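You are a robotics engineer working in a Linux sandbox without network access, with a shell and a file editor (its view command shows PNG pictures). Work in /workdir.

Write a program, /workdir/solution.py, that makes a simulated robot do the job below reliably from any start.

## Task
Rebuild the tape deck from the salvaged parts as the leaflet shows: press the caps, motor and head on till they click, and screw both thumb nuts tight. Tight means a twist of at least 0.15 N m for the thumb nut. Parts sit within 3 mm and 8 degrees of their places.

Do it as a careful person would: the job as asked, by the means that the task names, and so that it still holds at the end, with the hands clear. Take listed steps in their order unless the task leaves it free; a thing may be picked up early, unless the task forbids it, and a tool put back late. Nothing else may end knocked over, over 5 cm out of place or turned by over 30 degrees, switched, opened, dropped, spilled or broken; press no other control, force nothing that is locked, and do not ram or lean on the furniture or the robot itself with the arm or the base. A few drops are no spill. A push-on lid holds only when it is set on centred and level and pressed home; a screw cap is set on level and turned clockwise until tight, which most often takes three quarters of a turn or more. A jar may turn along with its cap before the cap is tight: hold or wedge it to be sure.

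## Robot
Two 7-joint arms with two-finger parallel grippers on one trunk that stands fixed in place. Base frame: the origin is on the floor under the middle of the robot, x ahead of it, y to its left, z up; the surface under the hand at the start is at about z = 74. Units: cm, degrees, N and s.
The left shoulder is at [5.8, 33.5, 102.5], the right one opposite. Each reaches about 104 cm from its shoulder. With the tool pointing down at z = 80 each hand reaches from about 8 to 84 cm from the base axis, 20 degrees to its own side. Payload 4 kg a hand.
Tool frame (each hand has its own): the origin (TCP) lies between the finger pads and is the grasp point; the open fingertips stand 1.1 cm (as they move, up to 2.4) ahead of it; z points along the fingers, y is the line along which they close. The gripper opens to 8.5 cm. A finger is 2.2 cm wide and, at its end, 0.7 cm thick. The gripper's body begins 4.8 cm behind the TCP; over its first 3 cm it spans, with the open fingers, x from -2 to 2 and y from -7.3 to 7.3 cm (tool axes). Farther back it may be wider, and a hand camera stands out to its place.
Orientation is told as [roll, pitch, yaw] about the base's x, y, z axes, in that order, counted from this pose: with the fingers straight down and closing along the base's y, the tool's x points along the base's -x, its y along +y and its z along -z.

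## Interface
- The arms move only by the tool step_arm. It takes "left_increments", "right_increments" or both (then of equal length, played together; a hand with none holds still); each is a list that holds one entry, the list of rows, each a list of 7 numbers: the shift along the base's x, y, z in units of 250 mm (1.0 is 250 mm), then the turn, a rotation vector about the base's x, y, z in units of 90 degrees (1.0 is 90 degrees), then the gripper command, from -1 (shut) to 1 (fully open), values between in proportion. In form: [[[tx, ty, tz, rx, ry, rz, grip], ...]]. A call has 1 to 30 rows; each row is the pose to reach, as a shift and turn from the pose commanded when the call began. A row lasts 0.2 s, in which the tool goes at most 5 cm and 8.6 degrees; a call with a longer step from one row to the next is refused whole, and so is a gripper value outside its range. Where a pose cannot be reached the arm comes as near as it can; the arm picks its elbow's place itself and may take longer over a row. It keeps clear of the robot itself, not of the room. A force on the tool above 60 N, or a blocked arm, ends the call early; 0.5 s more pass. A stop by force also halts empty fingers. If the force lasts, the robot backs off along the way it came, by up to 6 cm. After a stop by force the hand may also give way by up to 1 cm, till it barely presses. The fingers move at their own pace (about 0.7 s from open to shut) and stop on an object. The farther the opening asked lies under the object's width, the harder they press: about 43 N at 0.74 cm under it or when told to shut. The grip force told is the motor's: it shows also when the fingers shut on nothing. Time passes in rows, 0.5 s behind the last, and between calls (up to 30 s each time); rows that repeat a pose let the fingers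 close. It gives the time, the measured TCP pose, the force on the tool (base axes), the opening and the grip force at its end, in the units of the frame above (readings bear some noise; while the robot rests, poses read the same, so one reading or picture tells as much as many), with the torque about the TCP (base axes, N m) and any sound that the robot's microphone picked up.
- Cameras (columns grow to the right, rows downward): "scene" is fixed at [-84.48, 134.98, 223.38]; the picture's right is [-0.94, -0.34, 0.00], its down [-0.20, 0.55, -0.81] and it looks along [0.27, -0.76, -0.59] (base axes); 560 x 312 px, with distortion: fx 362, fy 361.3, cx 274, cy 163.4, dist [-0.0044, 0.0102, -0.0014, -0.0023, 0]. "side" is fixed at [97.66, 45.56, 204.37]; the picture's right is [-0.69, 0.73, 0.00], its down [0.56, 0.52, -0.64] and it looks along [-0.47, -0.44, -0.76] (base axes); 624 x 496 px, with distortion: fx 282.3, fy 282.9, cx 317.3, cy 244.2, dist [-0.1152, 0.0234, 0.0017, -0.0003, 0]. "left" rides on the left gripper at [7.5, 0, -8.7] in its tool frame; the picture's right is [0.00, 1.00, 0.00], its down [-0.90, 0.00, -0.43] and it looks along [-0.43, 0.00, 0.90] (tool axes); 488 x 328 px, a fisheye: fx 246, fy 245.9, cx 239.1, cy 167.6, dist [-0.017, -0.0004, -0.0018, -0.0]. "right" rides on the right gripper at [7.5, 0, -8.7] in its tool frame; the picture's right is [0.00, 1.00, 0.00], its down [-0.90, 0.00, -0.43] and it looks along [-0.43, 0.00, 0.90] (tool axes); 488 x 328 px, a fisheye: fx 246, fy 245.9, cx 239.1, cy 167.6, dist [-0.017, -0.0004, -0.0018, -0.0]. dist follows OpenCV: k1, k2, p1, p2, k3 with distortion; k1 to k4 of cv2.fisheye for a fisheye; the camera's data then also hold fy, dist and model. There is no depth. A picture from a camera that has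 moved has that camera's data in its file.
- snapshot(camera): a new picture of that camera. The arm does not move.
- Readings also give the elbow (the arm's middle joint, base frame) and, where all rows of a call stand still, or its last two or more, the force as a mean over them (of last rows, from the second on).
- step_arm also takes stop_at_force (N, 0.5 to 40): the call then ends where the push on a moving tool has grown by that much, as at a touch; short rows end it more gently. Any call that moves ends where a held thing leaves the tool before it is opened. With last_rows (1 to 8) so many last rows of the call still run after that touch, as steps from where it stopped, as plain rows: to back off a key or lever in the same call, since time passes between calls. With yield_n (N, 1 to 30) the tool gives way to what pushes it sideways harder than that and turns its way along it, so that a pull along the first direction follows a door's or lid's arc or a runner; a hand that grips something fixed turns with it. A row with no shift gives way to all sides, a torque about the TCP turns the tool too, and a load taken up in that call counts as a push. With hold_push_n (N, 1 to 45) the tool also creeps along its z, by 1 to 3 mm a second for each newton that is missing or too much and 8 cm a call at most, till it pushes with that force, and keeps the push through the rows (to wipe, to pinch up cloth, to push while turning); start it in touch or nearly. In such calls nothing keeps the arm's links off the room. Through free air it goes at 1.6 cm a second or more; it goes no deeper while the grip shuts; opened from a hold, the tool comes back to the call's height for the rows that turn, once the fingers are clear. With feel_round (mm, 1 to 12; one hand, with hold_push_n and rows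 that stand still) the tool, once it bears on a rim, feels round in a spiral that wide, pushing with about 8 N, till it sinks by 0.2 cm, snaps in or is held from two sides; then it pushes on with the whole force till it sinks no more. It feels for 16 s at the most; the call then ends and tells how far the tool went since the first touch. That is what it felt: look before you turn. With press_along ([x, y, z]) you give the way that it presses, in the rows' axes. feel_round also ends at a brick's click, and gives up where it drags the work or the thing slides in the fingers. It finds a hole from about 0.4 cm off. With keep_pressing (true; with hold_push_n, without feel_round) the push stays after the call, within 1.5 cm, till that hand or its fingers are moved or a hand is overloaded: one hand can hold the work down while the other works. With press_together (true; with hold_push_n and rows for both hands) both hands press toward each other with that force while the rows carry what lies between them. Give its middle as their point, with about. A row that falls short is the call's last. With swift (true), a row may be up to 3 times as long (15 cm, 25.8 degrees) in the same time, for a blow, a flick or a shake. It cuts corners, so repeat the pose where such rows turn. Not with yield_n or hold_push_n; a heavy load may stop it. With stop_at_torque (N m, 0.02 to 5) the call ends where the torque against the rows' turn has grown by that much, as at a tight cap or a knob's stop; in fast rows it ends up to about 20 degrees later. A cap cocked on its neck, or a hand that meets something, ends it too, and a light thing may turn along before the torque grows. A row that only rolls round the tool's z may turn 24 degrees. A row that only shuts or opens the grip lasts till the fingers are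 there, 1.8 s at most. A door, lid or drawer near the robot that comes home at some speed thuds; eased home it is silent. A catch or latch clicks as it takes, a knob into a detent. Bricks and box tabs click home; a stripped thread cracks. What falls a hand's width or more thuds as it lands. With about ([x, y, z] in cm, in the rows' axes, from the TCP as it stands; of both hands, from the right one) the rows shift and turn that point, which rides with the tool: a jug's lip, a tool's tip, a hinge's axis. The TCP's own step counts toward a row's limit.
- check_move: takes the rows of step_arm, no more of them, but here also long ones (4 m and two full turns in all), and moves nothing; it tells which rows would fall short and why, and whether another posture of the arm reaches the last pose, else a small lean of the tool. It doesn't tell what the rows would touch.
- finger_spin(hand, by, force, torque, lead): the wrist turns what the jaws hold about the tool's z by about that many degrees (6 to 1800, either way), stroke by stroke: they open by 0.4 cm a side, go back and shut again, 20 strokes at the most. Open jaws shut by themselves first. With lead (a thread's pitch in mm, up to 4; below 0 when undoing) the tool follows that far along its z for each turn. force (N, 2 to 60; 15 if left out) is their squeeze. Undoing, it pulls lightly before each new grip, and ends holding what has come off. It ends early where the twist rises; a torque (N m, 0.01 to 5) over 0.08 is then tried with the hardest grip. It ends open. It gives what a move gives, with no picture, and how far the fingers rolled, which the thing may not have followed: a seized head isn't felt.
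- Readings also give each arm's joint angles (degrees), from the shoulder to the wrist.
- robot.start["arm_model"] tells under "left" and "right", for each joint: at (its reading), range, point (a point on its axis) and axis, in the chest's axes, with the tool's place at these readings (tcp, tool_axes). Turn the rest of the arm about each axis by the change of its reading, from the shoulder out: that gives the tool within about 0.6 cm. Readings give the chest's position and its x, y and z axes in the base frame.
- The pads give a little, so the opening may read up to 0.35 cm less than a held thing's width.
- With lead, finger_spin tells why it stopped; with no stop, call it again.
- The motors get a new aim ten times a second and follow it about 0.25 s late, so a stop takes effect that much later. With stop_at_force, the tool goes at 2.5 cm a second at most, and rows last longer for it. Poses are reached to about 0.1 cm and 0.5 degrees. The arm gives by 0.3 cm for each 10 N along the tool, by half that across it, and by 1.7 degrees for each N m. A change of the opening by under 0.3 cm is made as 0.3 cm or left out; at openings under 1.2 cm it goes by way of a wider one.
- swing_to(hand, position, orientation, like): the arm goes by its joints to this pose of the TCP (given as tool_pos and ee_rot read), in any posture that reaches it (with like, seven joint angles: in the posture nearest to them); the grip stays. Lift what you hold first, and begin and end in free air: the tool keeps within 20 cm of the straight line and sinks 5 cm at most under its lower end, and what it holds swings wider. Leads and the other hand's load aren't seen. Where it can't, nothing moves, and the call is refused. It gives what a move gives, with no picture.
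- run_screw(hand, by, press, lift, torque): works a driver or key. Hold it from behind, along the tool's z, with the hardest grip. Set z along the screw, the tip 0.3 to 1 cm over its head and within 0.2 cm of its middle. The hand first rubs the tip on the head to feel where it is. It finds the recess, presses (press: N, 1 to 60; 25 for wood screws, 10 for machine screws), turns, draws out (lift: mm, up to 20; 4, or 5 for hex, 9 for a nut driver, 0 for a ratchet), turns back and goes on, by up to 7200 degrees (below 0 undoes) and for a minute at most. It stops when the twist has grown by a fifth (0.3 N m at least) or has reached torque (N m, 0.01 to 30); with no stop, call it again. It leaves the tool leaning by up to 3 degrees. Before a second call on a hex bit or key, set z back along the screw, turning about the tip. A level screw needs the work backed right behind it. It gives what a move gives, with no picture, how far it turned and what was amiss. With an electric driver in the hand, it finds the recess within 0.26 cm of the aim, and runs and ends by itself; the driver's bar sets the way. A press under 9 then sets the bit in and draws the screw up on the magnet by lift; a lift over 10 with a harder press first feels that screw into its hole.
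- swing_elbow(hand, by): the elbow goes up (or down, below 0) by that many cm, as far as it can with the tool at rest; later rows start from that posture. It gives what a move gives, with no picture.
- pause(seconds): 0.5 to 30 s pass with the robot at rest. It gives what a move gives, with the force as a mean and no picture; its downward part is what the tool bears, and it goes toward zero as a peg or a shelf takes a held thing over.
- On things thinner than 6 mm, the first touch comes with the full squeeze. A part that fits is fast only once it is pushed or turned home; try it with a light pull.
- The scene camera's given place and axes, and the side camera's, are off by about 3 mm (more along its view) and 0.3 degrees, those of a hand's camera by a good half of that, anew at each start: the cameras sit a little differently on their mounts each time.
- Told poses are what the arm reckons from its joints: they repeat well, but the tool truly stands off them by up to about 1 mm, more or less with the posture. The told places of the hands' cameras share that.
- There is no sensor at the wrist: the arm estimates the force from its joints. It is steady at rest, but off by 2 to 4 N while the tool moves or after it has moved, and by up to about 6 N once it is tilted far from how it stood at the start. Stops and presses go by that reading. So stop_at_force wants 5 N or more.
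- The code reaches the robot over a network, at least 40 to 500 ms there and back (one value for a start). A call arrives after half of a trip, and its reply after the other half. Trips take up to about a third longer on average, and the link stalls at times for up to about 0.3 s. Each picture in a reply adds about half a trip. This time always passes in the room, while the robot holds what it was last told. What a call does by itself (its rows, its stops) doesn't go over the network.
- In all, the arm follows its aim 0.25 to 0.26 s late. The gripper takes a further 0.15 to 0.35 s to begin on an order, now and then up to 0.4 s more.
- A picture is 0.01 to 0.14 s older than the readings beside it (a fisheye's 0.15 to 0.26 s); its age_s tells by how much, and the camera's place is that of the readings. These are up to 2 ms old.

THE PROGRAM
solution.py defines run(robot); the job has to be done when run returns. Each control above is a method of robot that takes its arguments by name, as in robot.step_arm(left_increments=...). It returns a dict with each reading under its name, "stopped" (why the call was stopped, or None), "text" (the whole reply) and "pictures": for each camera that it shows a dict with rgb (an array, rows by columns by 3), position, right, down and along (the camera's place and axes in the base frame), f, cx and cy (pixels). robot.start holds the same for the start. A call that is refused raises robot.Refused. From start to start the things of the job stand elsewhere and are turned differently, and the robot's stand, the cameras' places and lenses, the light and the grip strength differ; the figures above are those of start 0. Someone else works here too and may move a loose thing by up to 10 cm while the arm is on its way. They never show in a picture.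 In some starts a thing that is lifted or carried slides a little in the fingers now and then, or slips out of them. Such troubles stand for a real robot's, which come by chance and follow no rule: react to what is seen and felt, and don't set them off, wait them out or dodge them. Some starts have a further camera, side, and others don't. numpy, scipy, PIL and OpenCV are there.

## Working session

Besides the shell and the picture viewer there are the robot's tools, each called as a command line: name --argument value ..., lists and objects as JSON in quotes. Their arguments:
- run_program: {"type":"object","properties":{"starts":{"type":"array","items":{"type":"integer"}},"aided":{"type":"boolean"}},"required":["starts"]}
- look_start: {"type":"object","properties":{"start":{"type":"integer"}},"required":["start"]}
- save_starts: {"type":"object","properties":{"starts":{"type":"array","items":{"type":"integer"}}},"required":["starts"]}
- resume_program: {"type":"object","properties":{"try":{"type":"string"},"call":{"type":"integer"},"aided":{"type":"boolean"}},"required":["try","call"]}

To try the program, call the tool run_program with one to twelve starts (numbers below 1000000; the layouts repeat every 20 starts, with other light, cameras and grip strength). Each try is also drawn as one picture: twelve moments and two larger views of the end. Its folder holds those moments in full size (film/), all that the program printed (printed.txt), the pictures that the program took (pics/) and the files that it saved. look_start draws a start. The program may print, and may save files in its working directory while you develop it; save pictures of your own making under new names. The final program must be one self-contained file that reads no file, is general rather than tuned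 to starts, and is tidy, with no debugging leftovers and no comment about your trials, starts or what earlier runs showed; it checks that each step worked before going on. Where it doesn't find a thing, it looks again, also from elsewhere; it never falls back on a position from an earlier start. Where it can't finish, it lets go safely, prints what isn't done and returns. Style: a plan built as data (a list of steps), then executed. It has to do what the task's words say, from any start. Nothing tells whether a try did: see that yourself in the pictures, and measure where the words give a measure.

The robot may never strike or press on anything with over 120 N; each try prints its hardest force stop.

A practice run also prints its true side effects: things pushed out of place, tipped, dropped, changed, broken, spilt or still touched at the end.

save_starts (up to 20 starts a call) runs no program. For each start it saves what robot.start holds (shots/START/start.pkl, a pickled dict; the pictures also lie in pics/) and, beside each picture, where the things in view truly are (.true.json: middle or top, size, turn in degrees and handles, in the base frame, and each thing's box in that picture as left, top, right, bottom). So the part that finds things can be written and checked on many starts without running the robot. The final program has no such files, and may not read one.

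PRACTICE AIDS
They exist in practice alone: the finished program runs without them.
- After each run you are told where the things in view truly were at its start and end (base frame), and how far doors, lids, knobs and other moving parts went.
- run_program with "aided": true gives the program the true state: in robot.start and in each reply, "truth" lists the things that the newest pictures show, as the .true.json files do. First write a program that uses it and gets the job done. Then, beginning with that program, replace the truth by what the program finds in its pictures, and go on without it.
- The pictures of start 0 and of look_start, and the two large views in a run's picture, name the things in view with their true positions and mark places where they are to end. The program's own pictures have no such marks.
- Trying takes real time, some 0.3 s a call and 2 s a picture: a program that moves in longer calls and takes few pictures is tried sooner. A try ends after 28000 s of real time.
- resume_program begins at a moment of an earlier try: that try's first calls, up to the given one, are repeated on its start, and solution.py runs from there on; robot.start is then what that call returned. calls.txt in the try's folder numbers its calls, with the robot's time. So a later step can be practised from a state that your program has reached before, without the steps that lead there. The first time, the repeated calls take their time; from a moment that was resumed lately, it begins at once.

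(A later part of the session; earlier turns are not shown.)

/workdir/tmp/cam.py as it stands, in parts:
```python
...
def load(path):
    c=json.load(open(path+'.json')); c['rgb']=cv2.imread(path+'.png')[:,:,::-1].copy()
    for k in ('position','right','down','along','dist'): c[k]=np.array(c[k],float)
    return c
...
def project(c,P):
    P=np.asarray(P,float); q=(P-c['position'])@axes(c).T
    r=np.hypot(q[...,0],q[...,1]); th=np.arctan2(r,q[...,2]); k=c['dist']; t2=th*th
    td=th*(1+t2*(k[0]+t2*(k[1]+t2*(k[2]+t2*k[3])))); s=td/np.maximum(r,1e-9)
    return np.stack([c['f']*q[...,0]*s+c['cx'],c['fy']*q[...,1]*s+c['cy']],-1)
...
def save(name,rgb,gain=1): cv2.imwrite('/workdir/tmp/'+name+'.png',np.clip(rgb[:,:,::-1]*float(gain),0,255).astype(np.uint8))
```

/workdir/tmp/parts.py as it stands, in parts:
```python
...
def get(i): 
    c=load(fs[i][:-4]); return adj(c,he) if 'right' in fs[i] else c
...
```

```bash
cd /workdir && cat solution.py | tail -80 && cat tmp/cam.py && cat tmp/ba.py
```

```text
    return cv2.Rodrigues(np.asarray(axis, float) * np.radians(deg))[0]
def attitude(yaw, tilt=0.0):
    return turn((0,0,1), yaw) @ turn((0,1,0), tilt) @ DOWN
def wrap(a): return (a + 180.0) % 360.0 - 180.0
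class Chain:
    def __init__(s, m, chest):
        s.at=np.array(m['at']); s.rng=np.array(m['range']); s.pt=np.array(m['point'])+chest
        s.ax=np.array(m['axis']); s.ax/=np.linalg.norm(s.ax,axis=1)[:,None]; s.tcp=np.array(m['tcp'])+chest; s.R=np.array(m['tool_axes']).T
    def fk(s,q):
        R=np.eye(3); t=np.zeros(3); P=[];A=[]
        for p,a,d in zip(s.pt,s.ax,q-s.at):
            P.append(R@p+t); A.append(R@a); r=turn(a,d); t=t+R@(p-r@p); R=R@r
        return R@s.tcp+t,R@s.R,np.array(P),np.array(A)
    def ik(s,p,R):
        w=p-31*R[:,2]-s.pt[1]
        q=np.array([np.degrees(np.arctan2(w[1],w[0]))*s.ax[0,2],35,0,75,0,70,0.])
        r=s.fk(q)[1]; a=s.fk(q)[3][6]
        q[6]=np.degrees(np.arctan2(np.cross(r[:,1],R[:,1])@a,r[:,1]@R[:,1]))
        free=[0,1,3,4,5,6]
        for _ in range(40):
            t,r,P,A=s.fk(q); e=np.r_[p-t,30*Rotation.from_matrix(R@r.T).as_rotvec()]
            if np.linalg.norm(e)<.05:
                return wrap(q)
            J=np.c_[np.cross(A,t-P),30*A].T[:,free]
            q[free]+=np.clip(np.degrees(np.linalg.solve(J.T@J+np.eye(6),J.T@e)),-25,25); q[3]=max(q[3],3)
class Arm:
    def __init__(s,robot,h):
        s.r=robot; s.h=h; s.last=robot.start; s.grip=1.; s.chain=Chain(robot.start['arm_model'][h],np.array(robot.start['chest position']))
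    @property
    def pos(s): return np.array(s.last[s.h+'_tool_pos'],float)
    @property
    def rot(s): return Rotation.from_euler('xyz',s.last[s.h+'_ee_rot'],degrees=True).as_matrix()@DOWN
    @property
    def q(s): return np.array(s.last[s.h+'_joint angles'])
    def angles(s):
        R=s.rot; yaw=np.degrees(np.arctan2(-R[0,1],R[1,1])); z=turn((0,0,1),-yaw)@R[:,2]
        return yaw,np.degrees(np.arctan2(-z[0],-z[2]))
    def rows(s,rows,**kw):
        s.last=s.r.step_arm(**{s.h+'_increments':[[[float(x) for x in r] for r in rows]]},**kw); return s.last
    def go(s,p,yaw=None,tilt=0.,step=4.,hold=2,**kw):
        p=np.array(p,float); y0,t0=s.angles()
        if yaw is None: yaw=y0
        q=s.chain.ik(p,attitude(yaw,tilt)); dy=wrap(yaw-y0)
        if q is not None: dy+=360*round(((q[6]-s.q[6])*np.sign(s.chain.ax[6,2])-dy)/360)
        p0=s.pos; n=int(np.ceil(max(np.linalg.norm(p-p0)/step,np.hypot(dy,tilt-t0)/7.5,1e-6)))
        W=[(p0+(p-p0)*k/n,attitude(y0+dy*k/n,t0+(tilt-t0)*k/n)) for k in range(1,n+1)]; W+=W[-1:]*hold
        pb,Rb=s.pos,s.rot
        while W:
            w,W=W[:18] if len(W)>22 else W,W[18:] if len(W)>22 else []
            s.rows([[*(a-pb)/25,*Rotation.from_matrix(R@Rb.T).as_rotvec(degrees=True)/90,s.grip] for a,R in w],**kw); pb,Rb=w[-1]
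        return s.last
    def swing(s,p,yaw,tilt=0.):
        q=s.chain.ik(np.array(p,float),attitude(yaw,tilt))
        s.last=s.r.swing_to(hand=s.h,position=[float(x) for x in p],orientation=[0.,float(tilt),float(wrap(yaw))],like=[float(x) for x in q]); return q
    def snap(s): return s.r.snapshot(camera=s.h)
import pickle
def run(robot):
    A={h:Arm(robot,h) for h in ('left','right')}
    T=robot.start['truth']; C=np.array([t for t in T if t['name']=='cross brace'][0]['centre'][:2])-[10.5,29]
    log=[]
    def shot(a,tag,p,yaw,tilt=0):
        a.go(p,yaw,tilt); r=a.snap(); log.append((tag,a.h,a.last,r['pictures'][a.h]))
        e=a.pos-p
        if abs(e).max()>.15 or y==0: print(tag,a.h,np.round(p,1),yaw,np.round(e,2),a.q,a.last['stopped'])
    for h,s in (('left',1),('right',-1)):
        a=A[h]; t0=a.last['t']; q=a.swing([40,s*45,108],s*90); print(h,np.round(q),a.q,a.last['t']-t0)
    for h,s in (('left',1),('right',-1)):
        a=A[h]
        for y in (32,16,0): shot(a,'survey',[C[0]+2,C[1]+s*y,98],s*90)
        shot(a,'cal',[C[0]+2,C[1],86],0)
        shot(a,'cal',[C[0],C[1]+s*2,86],s*90)
        shot(a,'cal',[C[0]-3,C[1],86],s*180)
        shot(a,'cal',[C[0]-5,C[1],86],s*90,-25)
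        a.go([C[0]-5,C[1]+s*15,92],s*90)
        for t in T:
            x,y=t['centre'][:2]
            if (y-C[1])*s>0 and t['name']!='cross brace' and np.hypot(x-6,y-s*33.5)<70 and x<C[0]+13:
                a.go([x,y,88],s*90); shot(a,'near',[x,y,82],s*90); a.go([x,y,88],s*90)
        a.go([40,s*45,108],s*90)
    pickle.dump((log,T),open('log.pkl','wb'))
import numpy as np, cv2, json
def load(path):
    c=json.load(open(path+'.json')); c['rgb']=cv2.imread(path+'.png')[:,:,::-1].copy()
    for k in ('position','right','down','along','dist'): c[k]=np.array(c[k],float)
    return c
def axes(c): return np.array([c['right'],c['down'],c['along']])
def project(c,P):
    P=np.asarray(P,float); q=(P-c['position'])@axes(c).T
    r=np.hypot(q[...,0],q[...,1]); th=np.arctan2(r,q[...,2]); k=c['dist']; t2=th*th
    td=th*(1+t2*(k[0]+t2*(k[1]+t2*(k[2]+t2*k[3])))); s=td/np.maximum(r,1e-9)
    return np.stack([c['f']*q[...,0]*s+c['cx'],c['fy']*q[...,1]*s+c['cy']],-1)
def ray(c,uv):
    uv=np.asarray(uv,float); x=(uv[...,0]-c['cx'])/c['f']; y=(uv[...,1]-c['cy'])/c['fy']; td=np.hypot(x,y); th=td.copy(); k=c['dist']
    for _ in range(6):
        t2=th*th; th=td/(1+t2*(k[0]+t2*(k[1]+t2*(k[2]+t2*k[3]))))
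    s=np.sin(th)/np.maximum(td,1e-9)
    return np.stack([x*s,y*s,np.cos(th)],-1)@axes(c)
def onz(c,uv,z):
    d=ray(c,uv); return c['position']+d*((z-c['position'][2])/d[...,2])[...,None]
def tri(obs):
    A=np.zeros((3,3));b=np.zeros(3)
    for c,uv in obs:
        d=ray(c,uv); M=np.eye(3)-np.outer(d,d); A+=M; b+=M@c['position']
    return np.linalg.solve(A,b)
def ortho(c,x0,x1,y0,y1,z,res):
    """picture with +x up and +y to the left"""
    xs=np.arange(x1,x0,-res); ys=np.arange(y1,y0,-res); Y,X=np.meshgrid(ys,xs)
    m=project(c,np.stack([X,Y,X*0+z],-1)).astype(np.float32)
    return cv2.remap(c['rgb'],m[...,0],m[...,1],cv2.INTER_CUBIC)
def save(name,rgb,gain=1): cv2.imwrite('/workdir/tmp/'+name+'.png',np.clip(rgb[:,:,::-1]*float(gain),0,255).astype(np.uint8))
from cam import *
import glob,pickle
from scipy.optimize import least_squares
from scipy.spatial.transform import Rotation as Rot
fs=[f for f in sorted(glob.glob('../runs/006_start16/pics/*.png')) if '/000_' not in f][:26]
cs=[load(f[:-4]) for f in fs]
dots=[(275,250),(284,300),(617,365),(770,386),(817,337),(1112,292),(1128,604),(763,676),(652,706),(860,779),(1290,745),(1200,816),(530,929)]
slots=[(395,261),(480,447),(579,611),(496,723),(680,731),(725,750),(985,480),(928,531),(995,570),(1184,556),(1218,690),(969,870),(410,896)]
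M=np.array([[64-v*.02,15-u*.02,76.8] for u,v in dots+slots]); kind=[0]*len(dots)+[1]*len(slots)
res=.04
def tmpl(k):
    x=np.arange(-12,13)*res; y=np.arange(-12-8*k,13+8*k)*res; Y,X=np.meshgrid(y,x)
    d=np.hypot(X,np.maximum(np.abs(Y)-.375*k,0))-(.175 if k else .225)
    return cv2.GaussianBlur(np.clip(.5+d/res,0,1).astype(np.float32),(0,0),1.8)
def meas(c,P,k):
    t=tmpl(k); hx=t.shape[0]//2+6; hy=t.shape[1]//2+6
    Y,X=np.meshgrid(np.arange(-hy,hy+1)*res,np.arange(-hx,hx+1)*res)
    m=project(c,P+np.stack([X,Y,0*X],-1)).astype(np.float32)
    if m.min()<2 or m[...,0].max()>485 or m[...,1].max()>325: return None
    g=cv2.remap(c['rgb'].astype(np.float32).mean(2),m[...,0],m[...,1],cv2.INTER_CUBIC)
    s=cv2.matchTemplate(g,t,cv2.TM_CCOEFF_NORMED); i,j=np.unravel_index(s.argmax(),s.shape)
    if s[i,j]<.85 or min(i,j)==0 or max(i,j)==12: return None
    f=lambda a,b,c:(a-c)/(2*(a-2*b+c))
    return project(c,P+np.array([i-6+f(*s[i-1:i+2,j]),j-6+f(*s[i,j-1:j+2]),0])*res)
obs=[(i,j,u) for i,c in enumerate(cs) for j,P in enumerate(M) for u in [meas(c,P,kind[j])] if u is not None]
print(len(obs))
def adj(c,he,dv):
    A=axes(c); d=dict(c); A2=Rot.from_rotvec(he[3:]).as_matrix()@A
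    A2=A2@Rot.from_rotvec(dv[3:]).as_matrix()
    d['right'],d['down'],d['along']=A2; d['position']=c['position']+he[:3]@A+dv[:3]; return d
n=len(M)
def unpack(x): return x[:6],np.c_[x[7:7+2*n].reshape(-1,2),np.full(n,x[6])],x[7+2*n:].reshape(-1,6)
I=np.array([o[0] for o in obs]);J=np.array([o[1] for o in obs]);U=np.array([o[2] for o in obs])
def f(x,w=1):
    he,P,dv=unpack(x); r=[]
    for i,c in enumerate(cs):
        m=I==i; r.append((project(adj(c,he,dv[i]),P[J[m]])-U[m]).ravel()/.15)
    return np.concatenate(r+[(dv[:,:3]/.04).ravel(),(dv[:,3:]/.001).ravel(),he[:3]/.2,he[3:]/.004])
x=np.r_[np.zeros(6),76.8,M[:,:2].ravel(),np.zeros(6*len(cs))]
s=least_squares(f,x,loss='soft_l1'); he,P,dv=unpack(s.x)
np.set_printoptions(precision=3,suppress=True)
print('rms px',np.median(np.abs(s.fun[:2*len(obs)]))*.15*1.48,'he',he[:3],np.degrees(he[3:]),'z',P[0,2])
print(np.c_[dv[:,:3],np.degrees(dv[:,3:])])
pickle.dump(([adj(c,he,dv[i]) for i,c in enumerate(cs)],P,kind),open('ba.pkl','wb'))
print(P[:,:2])
```

View /workdir/start0/pics/000_side.png

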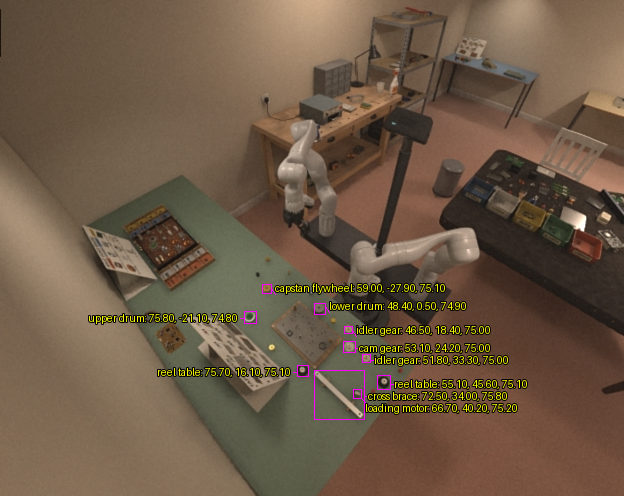

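```bash
cd /workdir && cat tmp/sheet.py tmp/parts.py; ls runs/006_start16/pics | grep png | wc -l; python3 -c "
import json,glob
for s in range(20):
    T={}
    for f in glob.glob(f'shots/{s}/pics/*.true.json'):
        d=json.load(open(f))
        d=d if isinstance(d,list) else d.get('things',d)
        for t in d:
            T[(t['name'],tuple(t['centre']))]=t
    b=[k[1] for k in T if k[0]=='cross brace'][0]
    print(s,(round(b[0]-10.5,1),round(b[1]-29,1)),' '.join(f'{k[0][:4]}{k[0].split()[-1][:1]}({k[1][0]:.0f},{k[1][1]:.0f})' for k in sorted(T) if k[0]!='cross brace'))
"
```

```text
import sys,glob,cv2,numpy as np
def sheet(fs,out,cols=4,s=1,gain=1.4,crop=None):
    ims=[]
    for f in fs:
        im=cv2.imread(f)
        if crop: im=im[crop[1]:crop[3],crop[0]:crop[2]]
        im=cv2.resize(cv2.rotate(im,cv2.ROTATE_180),None,fx=s,fy=s,interpolation=cv2.INTER_CUBIC); im=np.clip(im*gain,0,255).astype(np.uint8)
        cv2.putText(im,f.split('/')[-1][:-4],(3,im.shape[0]-5),0,.5,(255,255,255),1); ims.append(im)
    while len(ims)%cols: ims.append(ims[0]*0)
    cv2.imwrite('/workdir/tmp/'+out+'.png',np.vstack([np.hstack(ims[i:i+cols]) for i in range(0,len(ims),cols)]))
from cam import *
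import glob,pickle
from scipy.spatial.transform import Rotation as Rot
fs=[f for f in sorted(glob.glob('../runs/006_start16/pics/*.png')) if '/000_' not in f]
def adj(c,he):
    A=axes(c); d=dict(c); A2=Rot.from_rotvec(he[3:],degrees=True).as_matrix()@A
    d['right'],d['down'],d['along']=A2; d['position']=c['position']+he[:3]@A; return d
he=np.array([0.04,-0.073,0.125,0.112,-0.024,0.079])
def get(i): 
    c=load(fs[i][:-4]); return adj(c,he) if 'right' in fs[i] else c
# (r,z0,z1)
M=dict(guide=(0,(33.1,-7.2),[(.75,0,.25),(.68,.25,2.15),(.75,2.15,2.4),(.31,2.4,2.4)]),
dcap=(4,(37.3,-15.9),[(1.1,0,1.4)]),ldrum=(5,(43.9,-23.5),[(2.7,0,1.8),(.48,1.8,1.8)]),pinch=(7,(53.5,-17.6),[(.95,0,2.1),(.32,2.1,2.1)]),
fly=(8,(61.1,-41.6),[(2.4,0,1.2),(.7,1.2,2.2),(.36,2.2,2.2)]),nut=(9,(61.5,-20.6),[(1.3,0,1.3),(.35,1.3,1.3)]),
idler=(11,(43.1,39.4),[(1.7,0,.5),(.75,.5,2),(.36,2,2)]),cam=(12,(51.4,35.6),[(2.3,0,.6),(1.8,.6,.9),(.85,.6,2.1),(.36,2.1,2.1)]),rcap=(13,(47.9,27.1),[(.8,0,1.3)]),reel=(14,(55.4,27.1),[(2.5,0,.5),(2.1,.5,.8),(1.1,.8,2.2),(.36,2.2,2.2)]))
import sys
ims=[]
for n,(i,xy,prof) in M.items():
    a=get(26+3*i+1); b=get(26+3*i+2); h=prof[-1][2]
    # centre from the top view: centroid of hole or colour
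    G=ortho(a,xy[0]-.8,xy[0]+.8,xy[1]-.8,xy[1]+.8,74+h,.01).astype(float).mean(2)
    xy=np.array(xy)
    if len(prof)>1:
        s=cv2.GaussianBlur(G,(0,0),5); m=(s<(s.min()+np.median(s))/2); yy,xx=np.nonzero(m&(np.hypot(*(np.mgrid[:m.shape[0],:m.shape[1]]-np.array(np.unravel_index(cv2.GaussianBlur(G,(0,0),22).argmin(),s.shape))[:,None,None]))<52)); xy=xy+.8-np.array([yy.mean(),xx.mean()])*.01
        print(n,xy.round(2),'hole r',round(np.sqrt(len(yy)/np.pi)*.01,3))
    for c in (a,b):
        u=project(c,[*xy,74+h/2]); S=384/(2*prof[0][0]*19+28) ; M_=np.array([[-1/S,0,u[0]+192/S],[0,-1/S,u[1]+192/S]])
        im=np.clip(cv2.warpAffine(c['rgb'],M_,(384,384),flags=cv2.INTER_CUBIC|cv2.WARP_INVERSE_MAP)*1.5,0,255).astype(np.uint8)
        t=np.linspace(0,2*np.pi,49)
        for r,z0,z1 in prof:
            for z in {z0,z1}:
                for p in (u-project(c,np.c_[xy[0]+r*np.cos(t),xy[1]+r*np.sin(t),t*0+74+z]))*S+192: cv2.circle(im,(int(round(p[0])),int(round(p[1]))),1,(0,0,255),-1)
        cv2.putText(im,n,(5,15),0,.6,(255,255,255),1); ims.append(im)
save('v0',np.vstack([np.hstack(ims[i:i+5]) for i in range(0,20,5)]))
81
0 (62.0, 5.0) audih(45,-9) cam g(53,24) capsf(59,-28) drumc(48,10) guidr(44,-26) guidr(47,-17) idleg(46,18) idleg(52,33) loadm(67,40) lowed(48,0) pincr(57,-38) reelc(46,48) reelt(55,46) reelt(76,16) upped(76,-21)
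1 (47.0, 5.0) audih(33,-22) cam g(42,41) capsf(43,-34) drumc(62,-13) guidr(32,-41) guidr(32,10) idleg(61,17) idleg(65,34) loadm(36,50) lowed(44,-17) pincr(56,-15) reelc(28,27) reelt(35,35) reelt(45,31) upped(59,-23)
2 (52.0, -10.0) audih(38,-54) cam g(56,23) capsf(39,-30) drumc(66,-16) guidr(50,-29) guidr(55,-53) idleg(43,18) idleg(49,13) loadm(81,15) lowed(51,-38) pincr(63,-51) reelc(51,7) reelt(35,-4) reelt(41,31) upped(64,-38)
3 (47.0, 5.0) audih(31,4) cam g(32,43) capsf(30,-39) drumc(58,-30) guidr(34,-13) guidr(36,-17) idleg(32,-4) idleg(41,46) loadm(53,49) lowed(55,-17) pincr(42,-13) reelc(60,6) reelt(35,33) reelt(45,31) upped(66,-21)
4 (62.0, 0.0) audih(52,-25) cam g(48,41) capsf(55,-33) drumc(70,-32) guidr(49,1) guidr(63,-25) idleg(66,22) idleg(78,1) loadm(56,26) lowed(45,-18) pincr(56,-18) reelc(41,22) reelt(47,27) reelt(49,16) upped(70,-42)
5 (47.0, 5.0) audih(45,-30) cam g(49,27) capsf(57,-16) drumc(62,1) guidr(28,-6) guidr(33,16) idleg(52,35) idleg(64,34) loadm(63,20) lowed(31,2) pincr(32,-41) reelc(30,12) reelt(39,28) reelt(45,46) upped(39,-34)
6 (62.0, 0.0) audih(64,-16) cam g(60,40) capsf(48,-18) drumc(43,10) guidr(67,-29) guidr(80,-7) idleg(77,17) idleg(91,24) loadm(79,9) lowed(67,-22) pincr(74,-36) reelc(49,30) reelt(43,17) reelt(57,28) upped(44,-6)
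7 (47.0, -10.0) audih(47,-30) cam g(40,28) capsf(32,-17) drumc(31,-33) guidr(35,-8) guidr(49,-46) idleg(66,28) idleg(73,14) loadm(28,-7) lowed(39,-32) pincr(49,-40) reelc(54,14) reelt(28,10) reelt(43,18) upped(36,-43)
8 (57.0, -5.0) audih(42,-25) cam g(60,33) capsf(38,-32) drumc(51,-30) guidr(44,-8) guidr(49,-42) idleg(43,14) idleg(73,11) loadm(43,20) lowed(42,-15) pincr(65,-30) reelc(63,21) reelt(38,-6) reelt(50,29) upped(60,-55)
9 (52.0, 0.0) audih(54,-19) cam g(38,21) capsf(43,-39) drumc(73,-34) guidr(49,-22) guidr(59,-35) idleg(32,-8) idleg(44,19) loadm(36,-0) lowed(38,-24) pincr(59,-29) reelc(44,24) reelt(33,7) reelt(45,38) upped(66,-10)
10 (62.0, 5.0) audih(76,-31) cam g(44,42) capsf(47,-11) drumc(46,-3) guidr(47,-25) guidr(50,16) idleg(48,2) idleg(84,32) loadm(61,38) lowed(74,-16) pincr(57,-47) reelc(56,41) reelt(41,7) reelt(46,23) upped(66,-28)
11 (57.0, 5.0) audih(72,-25) cam g(46,42) capsf(66,-18) drumc(64,-25) guidr(52,-33) guidr(69,-1) idleg(39,37) idleg(51,30) loadm(69,15) lowed(56,-17) pincr(58,-29) reelc(75,31) reelt(41,27) reelt(60,27) upped(40,-38)
12 (62.0, 5.0) audih(43,-9) cam g(44,20) capsf(77,-37) drumc(55,-40) guidr(47,12) guidr(54,-16) idleg(45,5) idleg(53,43) loadm(77,2) lowed(56,-22) pincr(44,-35) reelc(66,28) reelt(45,28) reelt(54,31) upped(65,-17)
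13 (42.0, 10.0) audih(25,-12) cam g(26,39) capsf(24,-25) drumc(37,-16) guidr(27,-5) guidr(51,-8) idleg(55,11) idleg(64,47) loadm(44,36) lowed(26,2) pincr(47,-14) reelc(39,30) reelt(23,27) reelt(35,46) upped(42,-40)
14 (57.0, 5.0) audih(36,-11) cam g(43,25) capsf(47,-36) drumc(54,-43) guidr(39,12) guidr(44,-11) idleg(50,43) idleg(70,7) loadm(58,37) lowed(67,-36) pincr(48,-29) reelc(73,24) reelt(40,5) reelt(50,33) upped(47,-20)
15 (52.0, -5.0) audih(36,-40) cam g(39,32) capsf(44,-39) drumc(36,-14) guidr(63,-49) guidr(64,-26) idleg(53,18) idleg(78,17) loadm(64,-1) lowed(59,-37) pincr(46,-24) reelc(39,-6) reelt(33,18) reelt(44,20) upped(35,-56)
16 (52.0, 0.0) audih(68,-5) cam g(51,36) capsf(61,-42) drumc(37,-16) guidr(33,-7) guidr(48,-31) idleg(43,39) idleg(66,12) loadm(34,13) lowed(44,-24) pincr(54,-18) reelc(48,27) reelt(37,20) reelt(55,27) upped(36,1)
17 (52.0, -5.0) audih(48,-26) cam g(54,22) capsf(37,-17) drumc(33,-46) guidr(37,-24) guidr(58,-44) idleg(48,19) idleg(56,33) loadm(66,4) lowed(65,-25) pincr(44,-39) reelc(38,-1) reelt(37,13) reelt(48,31) upped(38,-32)
18 (47.0, -5.0) audih(36,-24) cam g(51,32) capsf(59,-35) drumc(52,-41) guidr(44,-27) guidr(48,-56) idleg(41,25) idleg(48,14) loadm(40,19) lowed(31,-0) pincr(51,-27) reelc(62,-5) reelt(29,28) reelt(31,10) upped(59,-23)
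19 (52.0, -5.0) audih(70,-30) cam g(50,20) capsf(41,-28) drumc(51,-24) guidr(42,-52) guidr(52,-28) idleg(50,28) idleg(56,32) loadm(35,-5) lowed(39,-41) pincr(59,-22) reelc(54,14) reelt(35,4) reelt(38,33) upped(34,-15)
```

```bash
cd /workdir/tmp && cat > v.py <<'E'
from cam import *
import pickle
cs,P,kind=pickle.load(open('ba.pkl','rb'))
for i,c in enumerate(cs): print(i,(c['position']-[52.02,.15,76.65]).round(1),c['along'].round(2))
ims=[cv2.resize(cv2.rotate(cs[i]['rgb'],cv2.ROTATE_180),None,fx=1.5,fy=1.5,interpolation=cv2.INTER_CUBIC) for i in (0,8,16,22)]
save('v0',np.vstack([np.hstack(ims[:2]),np.hstack(ims[2:])]),1.4)
E
python3 v.py
```

```text
0 [-4.6 -1.1 27. ] [ 0.43  0.   -0.9 ]
1 [-12.6 -10.   17. ] [ 0.43  0.   -0.9 ]
2 [-12.6  -4.   16.9] [ 0.43 -0.   -0.9 ]
3 [-12.5   2.   17. ] [ 0.43  0.   -0.9 ]
4 [-12.5   8.   17. ] [ 0.43  0.   -0.9 ]
5 [-6.6  7.9 17. ] [ 0.44  0.   -0.9 ]
6 [-6.6  2.1 17. ] [ 0.43 -0.   -0.9 ]
7 [-6.5 -4.  17. ] [ 0.43 -0.   -0.9 ]
8 [ -6.5 -10.   17. ] [ 0.43 -0.   -0.9 ]
9 [ -0.6 -10.1  17. ] [ 0.43  0.   -0.9 ]
10 [-0.6 -4.  17. ] [ 0.43 -0.   -0.9 ]
11 [-0.6  2.  17. ] [ 0.43 -0.   -0.9 ]
12 [-0.6  8.  16.9] [ 0.44  0.   -0.9 ]
13 [-4.   0.4 17. ] [ 0.01 -0.43 -0.9 ]
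14 [-4.  12.4 17. ] [-0.   -0.43 -0.9 ]
15 [ 5.  12.5 16.9] [-0.   -0.43 -0.9 ]
16 [ 4.9  0.5 17. ] [ 0.   -0.43 -0.9 ]
17 [ -4.  -14.6  17. ] [-0.    0.43 -0.9 ]
18 [-4.1 -2.5 17. ] [ 0.    0.43 -0.9 ]
19 [ 4.9 -2.6 17. ] [ 0.    0.43 -0.9 ]
20 [  4.9 -14.5  16.9] [-0.    0.43 -0.9 ]
21 [-9.6 -0.  20. ] [ 0.43  0.   -0.9 ]
22 [-17.3   6.5  12.9] [ 0.76 -0.   -0.64]
23 [-18.9   0.   10.9] [ 0.83  0.   -0.56]
24 [-18.8  -8.1  11. ] [ 0.83  0.   -0.56]
25 [-15.5  -8.   18. ] [ 0.43 -0.   -0.9 ]
```

View /workdir/tmp/v0.png

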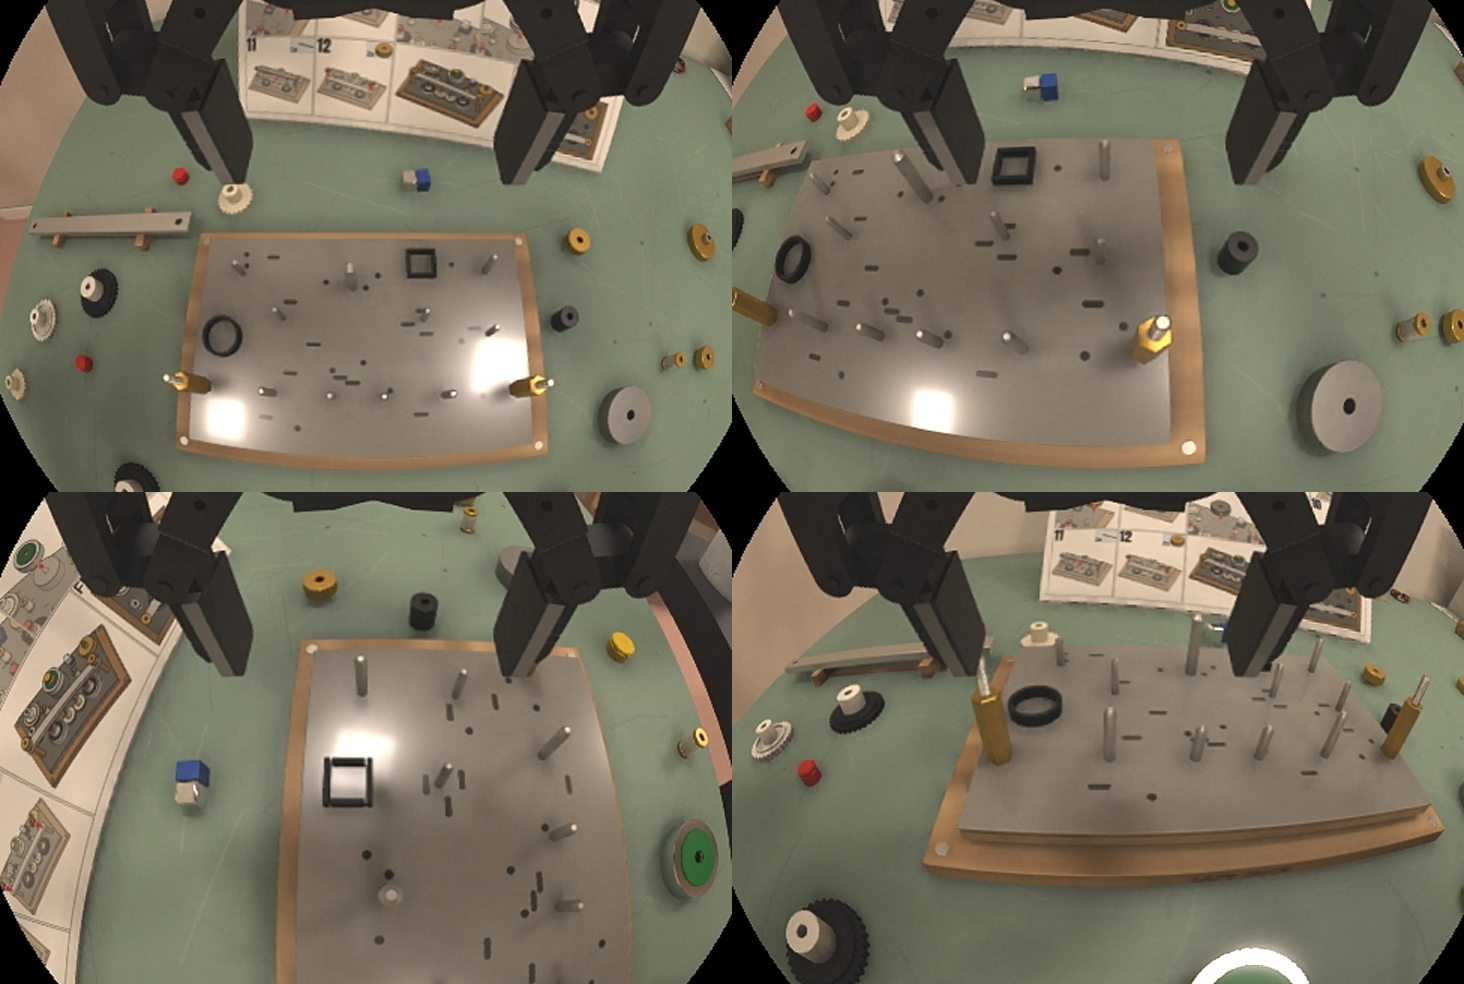

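```bash
cd /workdir/tmp && cat > ov.py <<'E'
from cam import *
def circ(c,r,z,n=40):
    t=np.linspace(0,2*np.pi,n,endpoint=False); return np.c_[c[0]+r*np.cos(t),c[1]+r*np.sin(t),t*0+z]
def rect(c,a,b,z,n=8):
    t=np.linspace(-1,1,n); o=np.ones(n)
    p=np.r_[np.c_[t,o],np.c_[t,-o],np.c_[o,t],np.c_[-o,t]]*[a,b]+c[:2]; return np.c_[p,p[:,0]*0+z]
def zoom(c,P,half,pts=(),size=360,gain=1.6,label=''):
    u=project(c,P); d=np.linalg.norm(np.array(P)-c['position']); S=size/2/(half*246/d)
    M=np.array([[-1/S,0,u[0]+size/2/S],[0,-1/S,u[1]+size/2/S]])
    im=np.clip(cv2.warpAffine(c['rgb'],M,(size,size),flags=cv2.INTER_CUBIC|cv2.WARP_INVERSE_MAP)*float(gain),0,255).astype(np.uint8)
    for k,Q in enumerate(pts):
        for p in (u-project(c,Q))*S+size/2: cv2.circle(im,(int(round(p[0])),int(round(p[1]))),1,[(255,0,0),(0,255,0),(0,120,255),(255,255,0),(255,0,255)][k%5],-1)
    cv2.putText(im,label,(4,14),0,.5,(255,255,0),1)
    return im
def grid(ims,n,name='v0'):
    ims=list(ims)
    while len(ims)%n: ims.append(ims[0]*0)
    save(name,np.vstack([np.hstack(ims[i:i+n]) for i in range(0,len(ims),n)]))
E
cat > v.py <<'E'
from ov import *
import pickle
cs,P,kind=pickle.load(open('ba.pkl','rb'))
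C=np.array([52.02,.15]); Z=P[0,2]; print(Z)
ims=[]
c0=C+[0,10.6]
for i in (4,5,12,14,22):
    ims.append(zoom(cs[i],[*c0,Z+.4],2.6,[circ(c0,1.65,Z),circ(c0,1.65,Z+.8),circ(c0,1.3,Z+.8)],gain=2.5))
c0=C+[6.2,-4.9]
for i in (7,10,16,20,24):
    ims.append(zoom(cs[i],[*c0,Z+.4],2.4,[rect(c0,1.18,1.18,Z),rect(c0,1.18,1.18,Z+.8),rect(c0,.8,.8,Z+.8)],gain=2.5))
c0=C
for i,p in ((22,(-9,14)),(23,(-9,0)),(24,(-9,-14)),(20,(9,-14)),(15,(9,14))):
    ims.append(zoom(cs[i],[*(C+p),Z-1],4,[rect(c0,8.5,13,Z,60),rect(c0,10,15.2,75.2,60),rect(c0,10,15.2,74,60)],gain=1.7))
grid(ims,5)
E
python3 v.py
```

```text
76.65221273862768
```

View /workdir/tmp/v0.png

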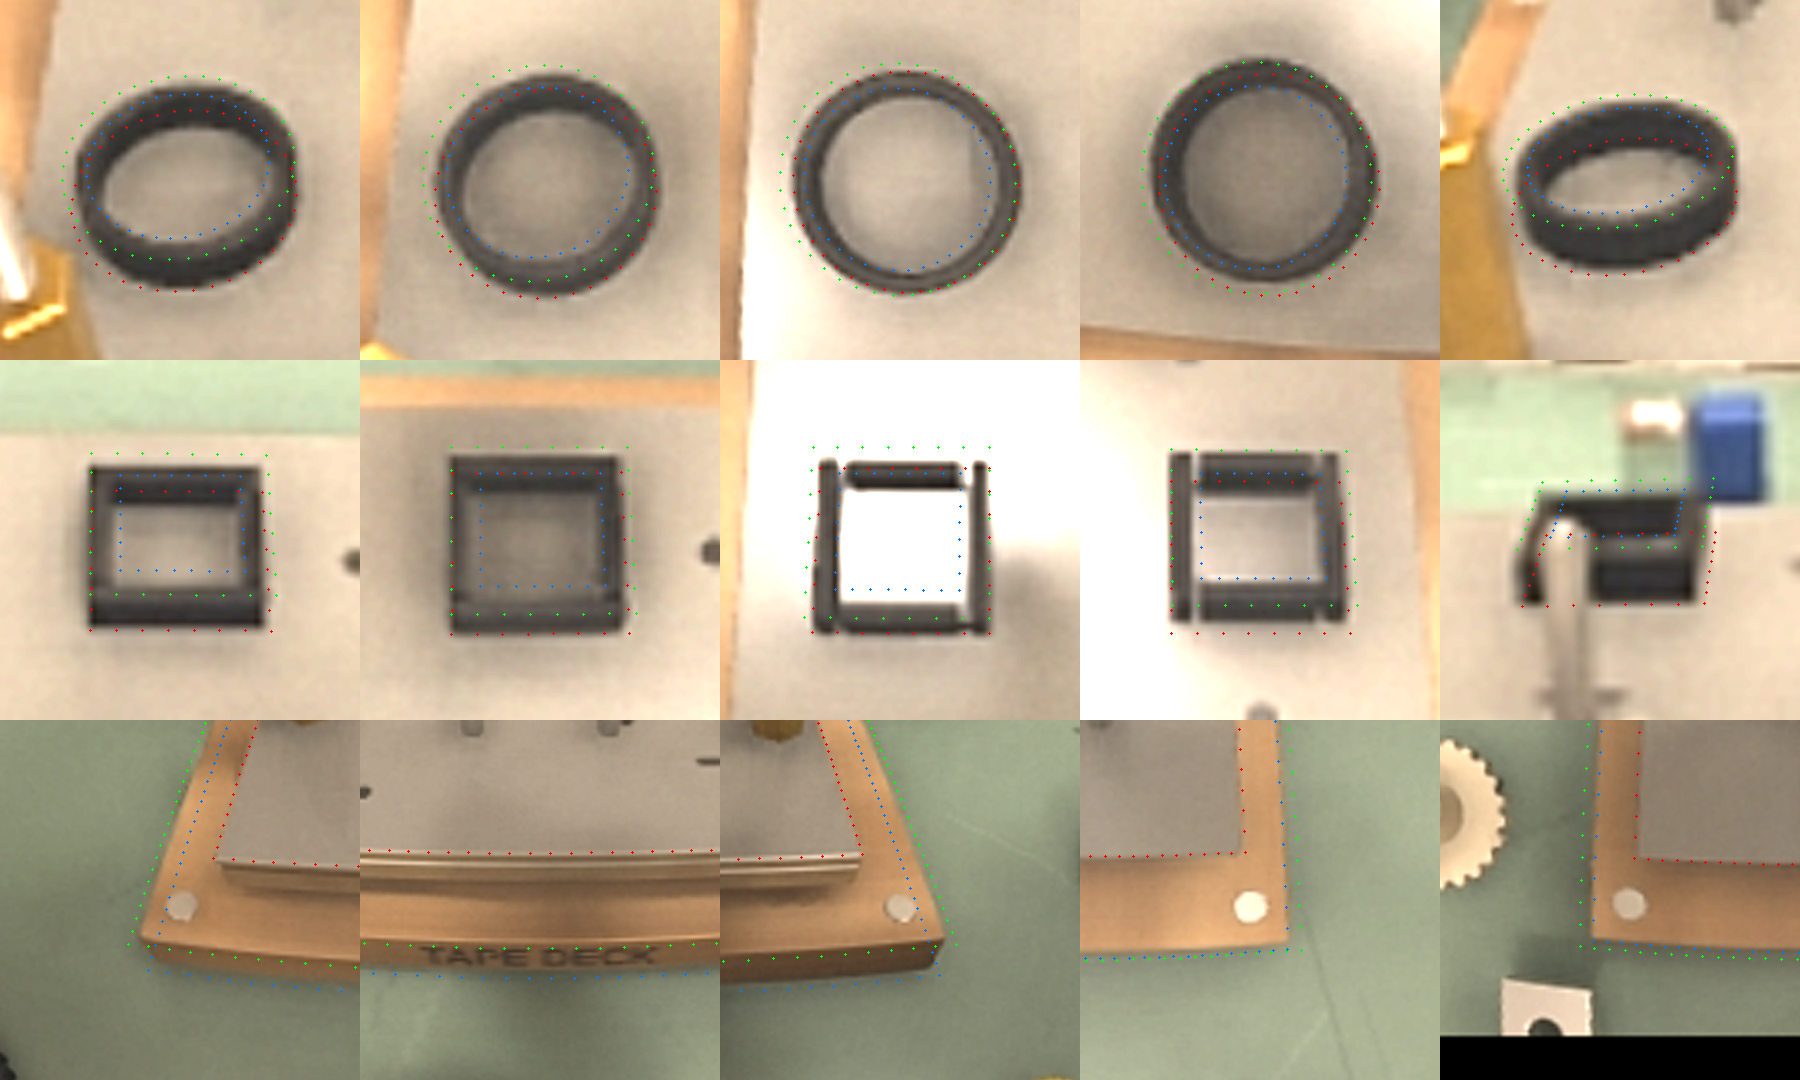

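```bash
cd /workdir/tmp && cat > v.py <<'E'
from ov import *
import pickle
ims=[]
for s in (0,6,13,15):
    log,T=pickle.load(open(f'../runs/008_start{s}/log.pkl','rb'))
    for t in T:
        if t['name'] in('loading motor','audio head'):
            print(s,t)
            P=np.array(t['centre'])
            L=[]
            for tag,h,r,c in log:
                c={k:(np.array(v,float) if k in('position','right','down','along','dist') else v) for k,v in c.items()}
                u=project(c,P)
                if 30<u[0]<450 and 20<u[1]<200 or (190<u[0]<290 and 20<u[1]<290): L.append((np.linalg.norm(P-c['position']),len(L),c))
            L.sort()
            for d,_,c in L[:3]: ims.append(zoom(c,P,3,size=300,gain=1.4,label=f'{s} d{d:.0f}'))
grid(ims,6)
E
python3 v.py; ls ../runs/005_start16/pics
```

```text
0 {'name': 'loading motor', 'centre': [66.7, 40.2, 75.2], 'size': [2.5, 2.5, 3.6], 'yaw': 113.0, 'tilt': 90, 'foot_top_z': [74.0, 76.5]}
0 {'name': 'audio head', 'centre': [44.6, -8.7, 74.8], 'size': [1.6, 1.6, 2.6], 'yaw': -3.0, 'tilt': 90, 'foot_top_z': [74.0, 75.6]}
6 {'name': 'loading motor', 'centre': [79.2, 9.4, 75.2], 'size': [2.5, 2.5, 3.6], 'yaw': 80.0, 'tilt': 90, 'foot_top_z': [74.0, 76.5]}
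6 {'name': 'audio head', 'centre': [63.6, -16.0, 74.8], 'size': [1.6, 1.6, 2.6], 'yaw': -172.0, 'tilt': 90, 'foot_top_z': [74.0, 75.6]}
13 {'name': 'loading motor', 'centre': [44.5, 35.5, 75.2], 'size': [2.5, 2.5, 3.6], 'yaw': 164.0, 'tilt': 90, 'foot_top_z': [74.0, 76.5]}
13 {'name': 'audio head', 'centre': [24.9, -12.5, 74.8], 'size': [1.6, 1.6, 2.6], 'yaw': -179.0, 'tilt': 90, 'foot_top_z': [74.0, 75.6]}
15 {'name': 'loading motor', 'centre': [64.0, -0.7, 75.2], 'size': [2.5, 2.5, 3.6], 'yaw': 33.0, 'tilt': 90, 'foot_top_z': [74.0, 76.5]}
15 {'name': 'audio head', 'centre': [36.2, -40.4, 74.8], 'size': [1.6, 1.6, 2.6], 'yaw': -151.0, 'tilt': 90, 'foot_top_z': [74.0, 75.6]}
000_left.json
000_left.png
000_right.json
000_right.png
000_scene.json
000_scene.png
000_side.json
000_side.png
006_right.json
006_right.png
009_right.json
009_right.png
013_right.json
013_right.png
016_right.json
016_right.png
020_right.json
020_right.png
023_right.json
023_right.png
027_right.json
027_right.png
030_right.json
030_right.png
034_right.json
034_right.png
037_right.json
037_right.png
041_right.json
041_right.png
044_right.json
044_right.png
048_right.json
048_right.png
051_right.json
051_right.png
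055_right.json
055_right.png
```

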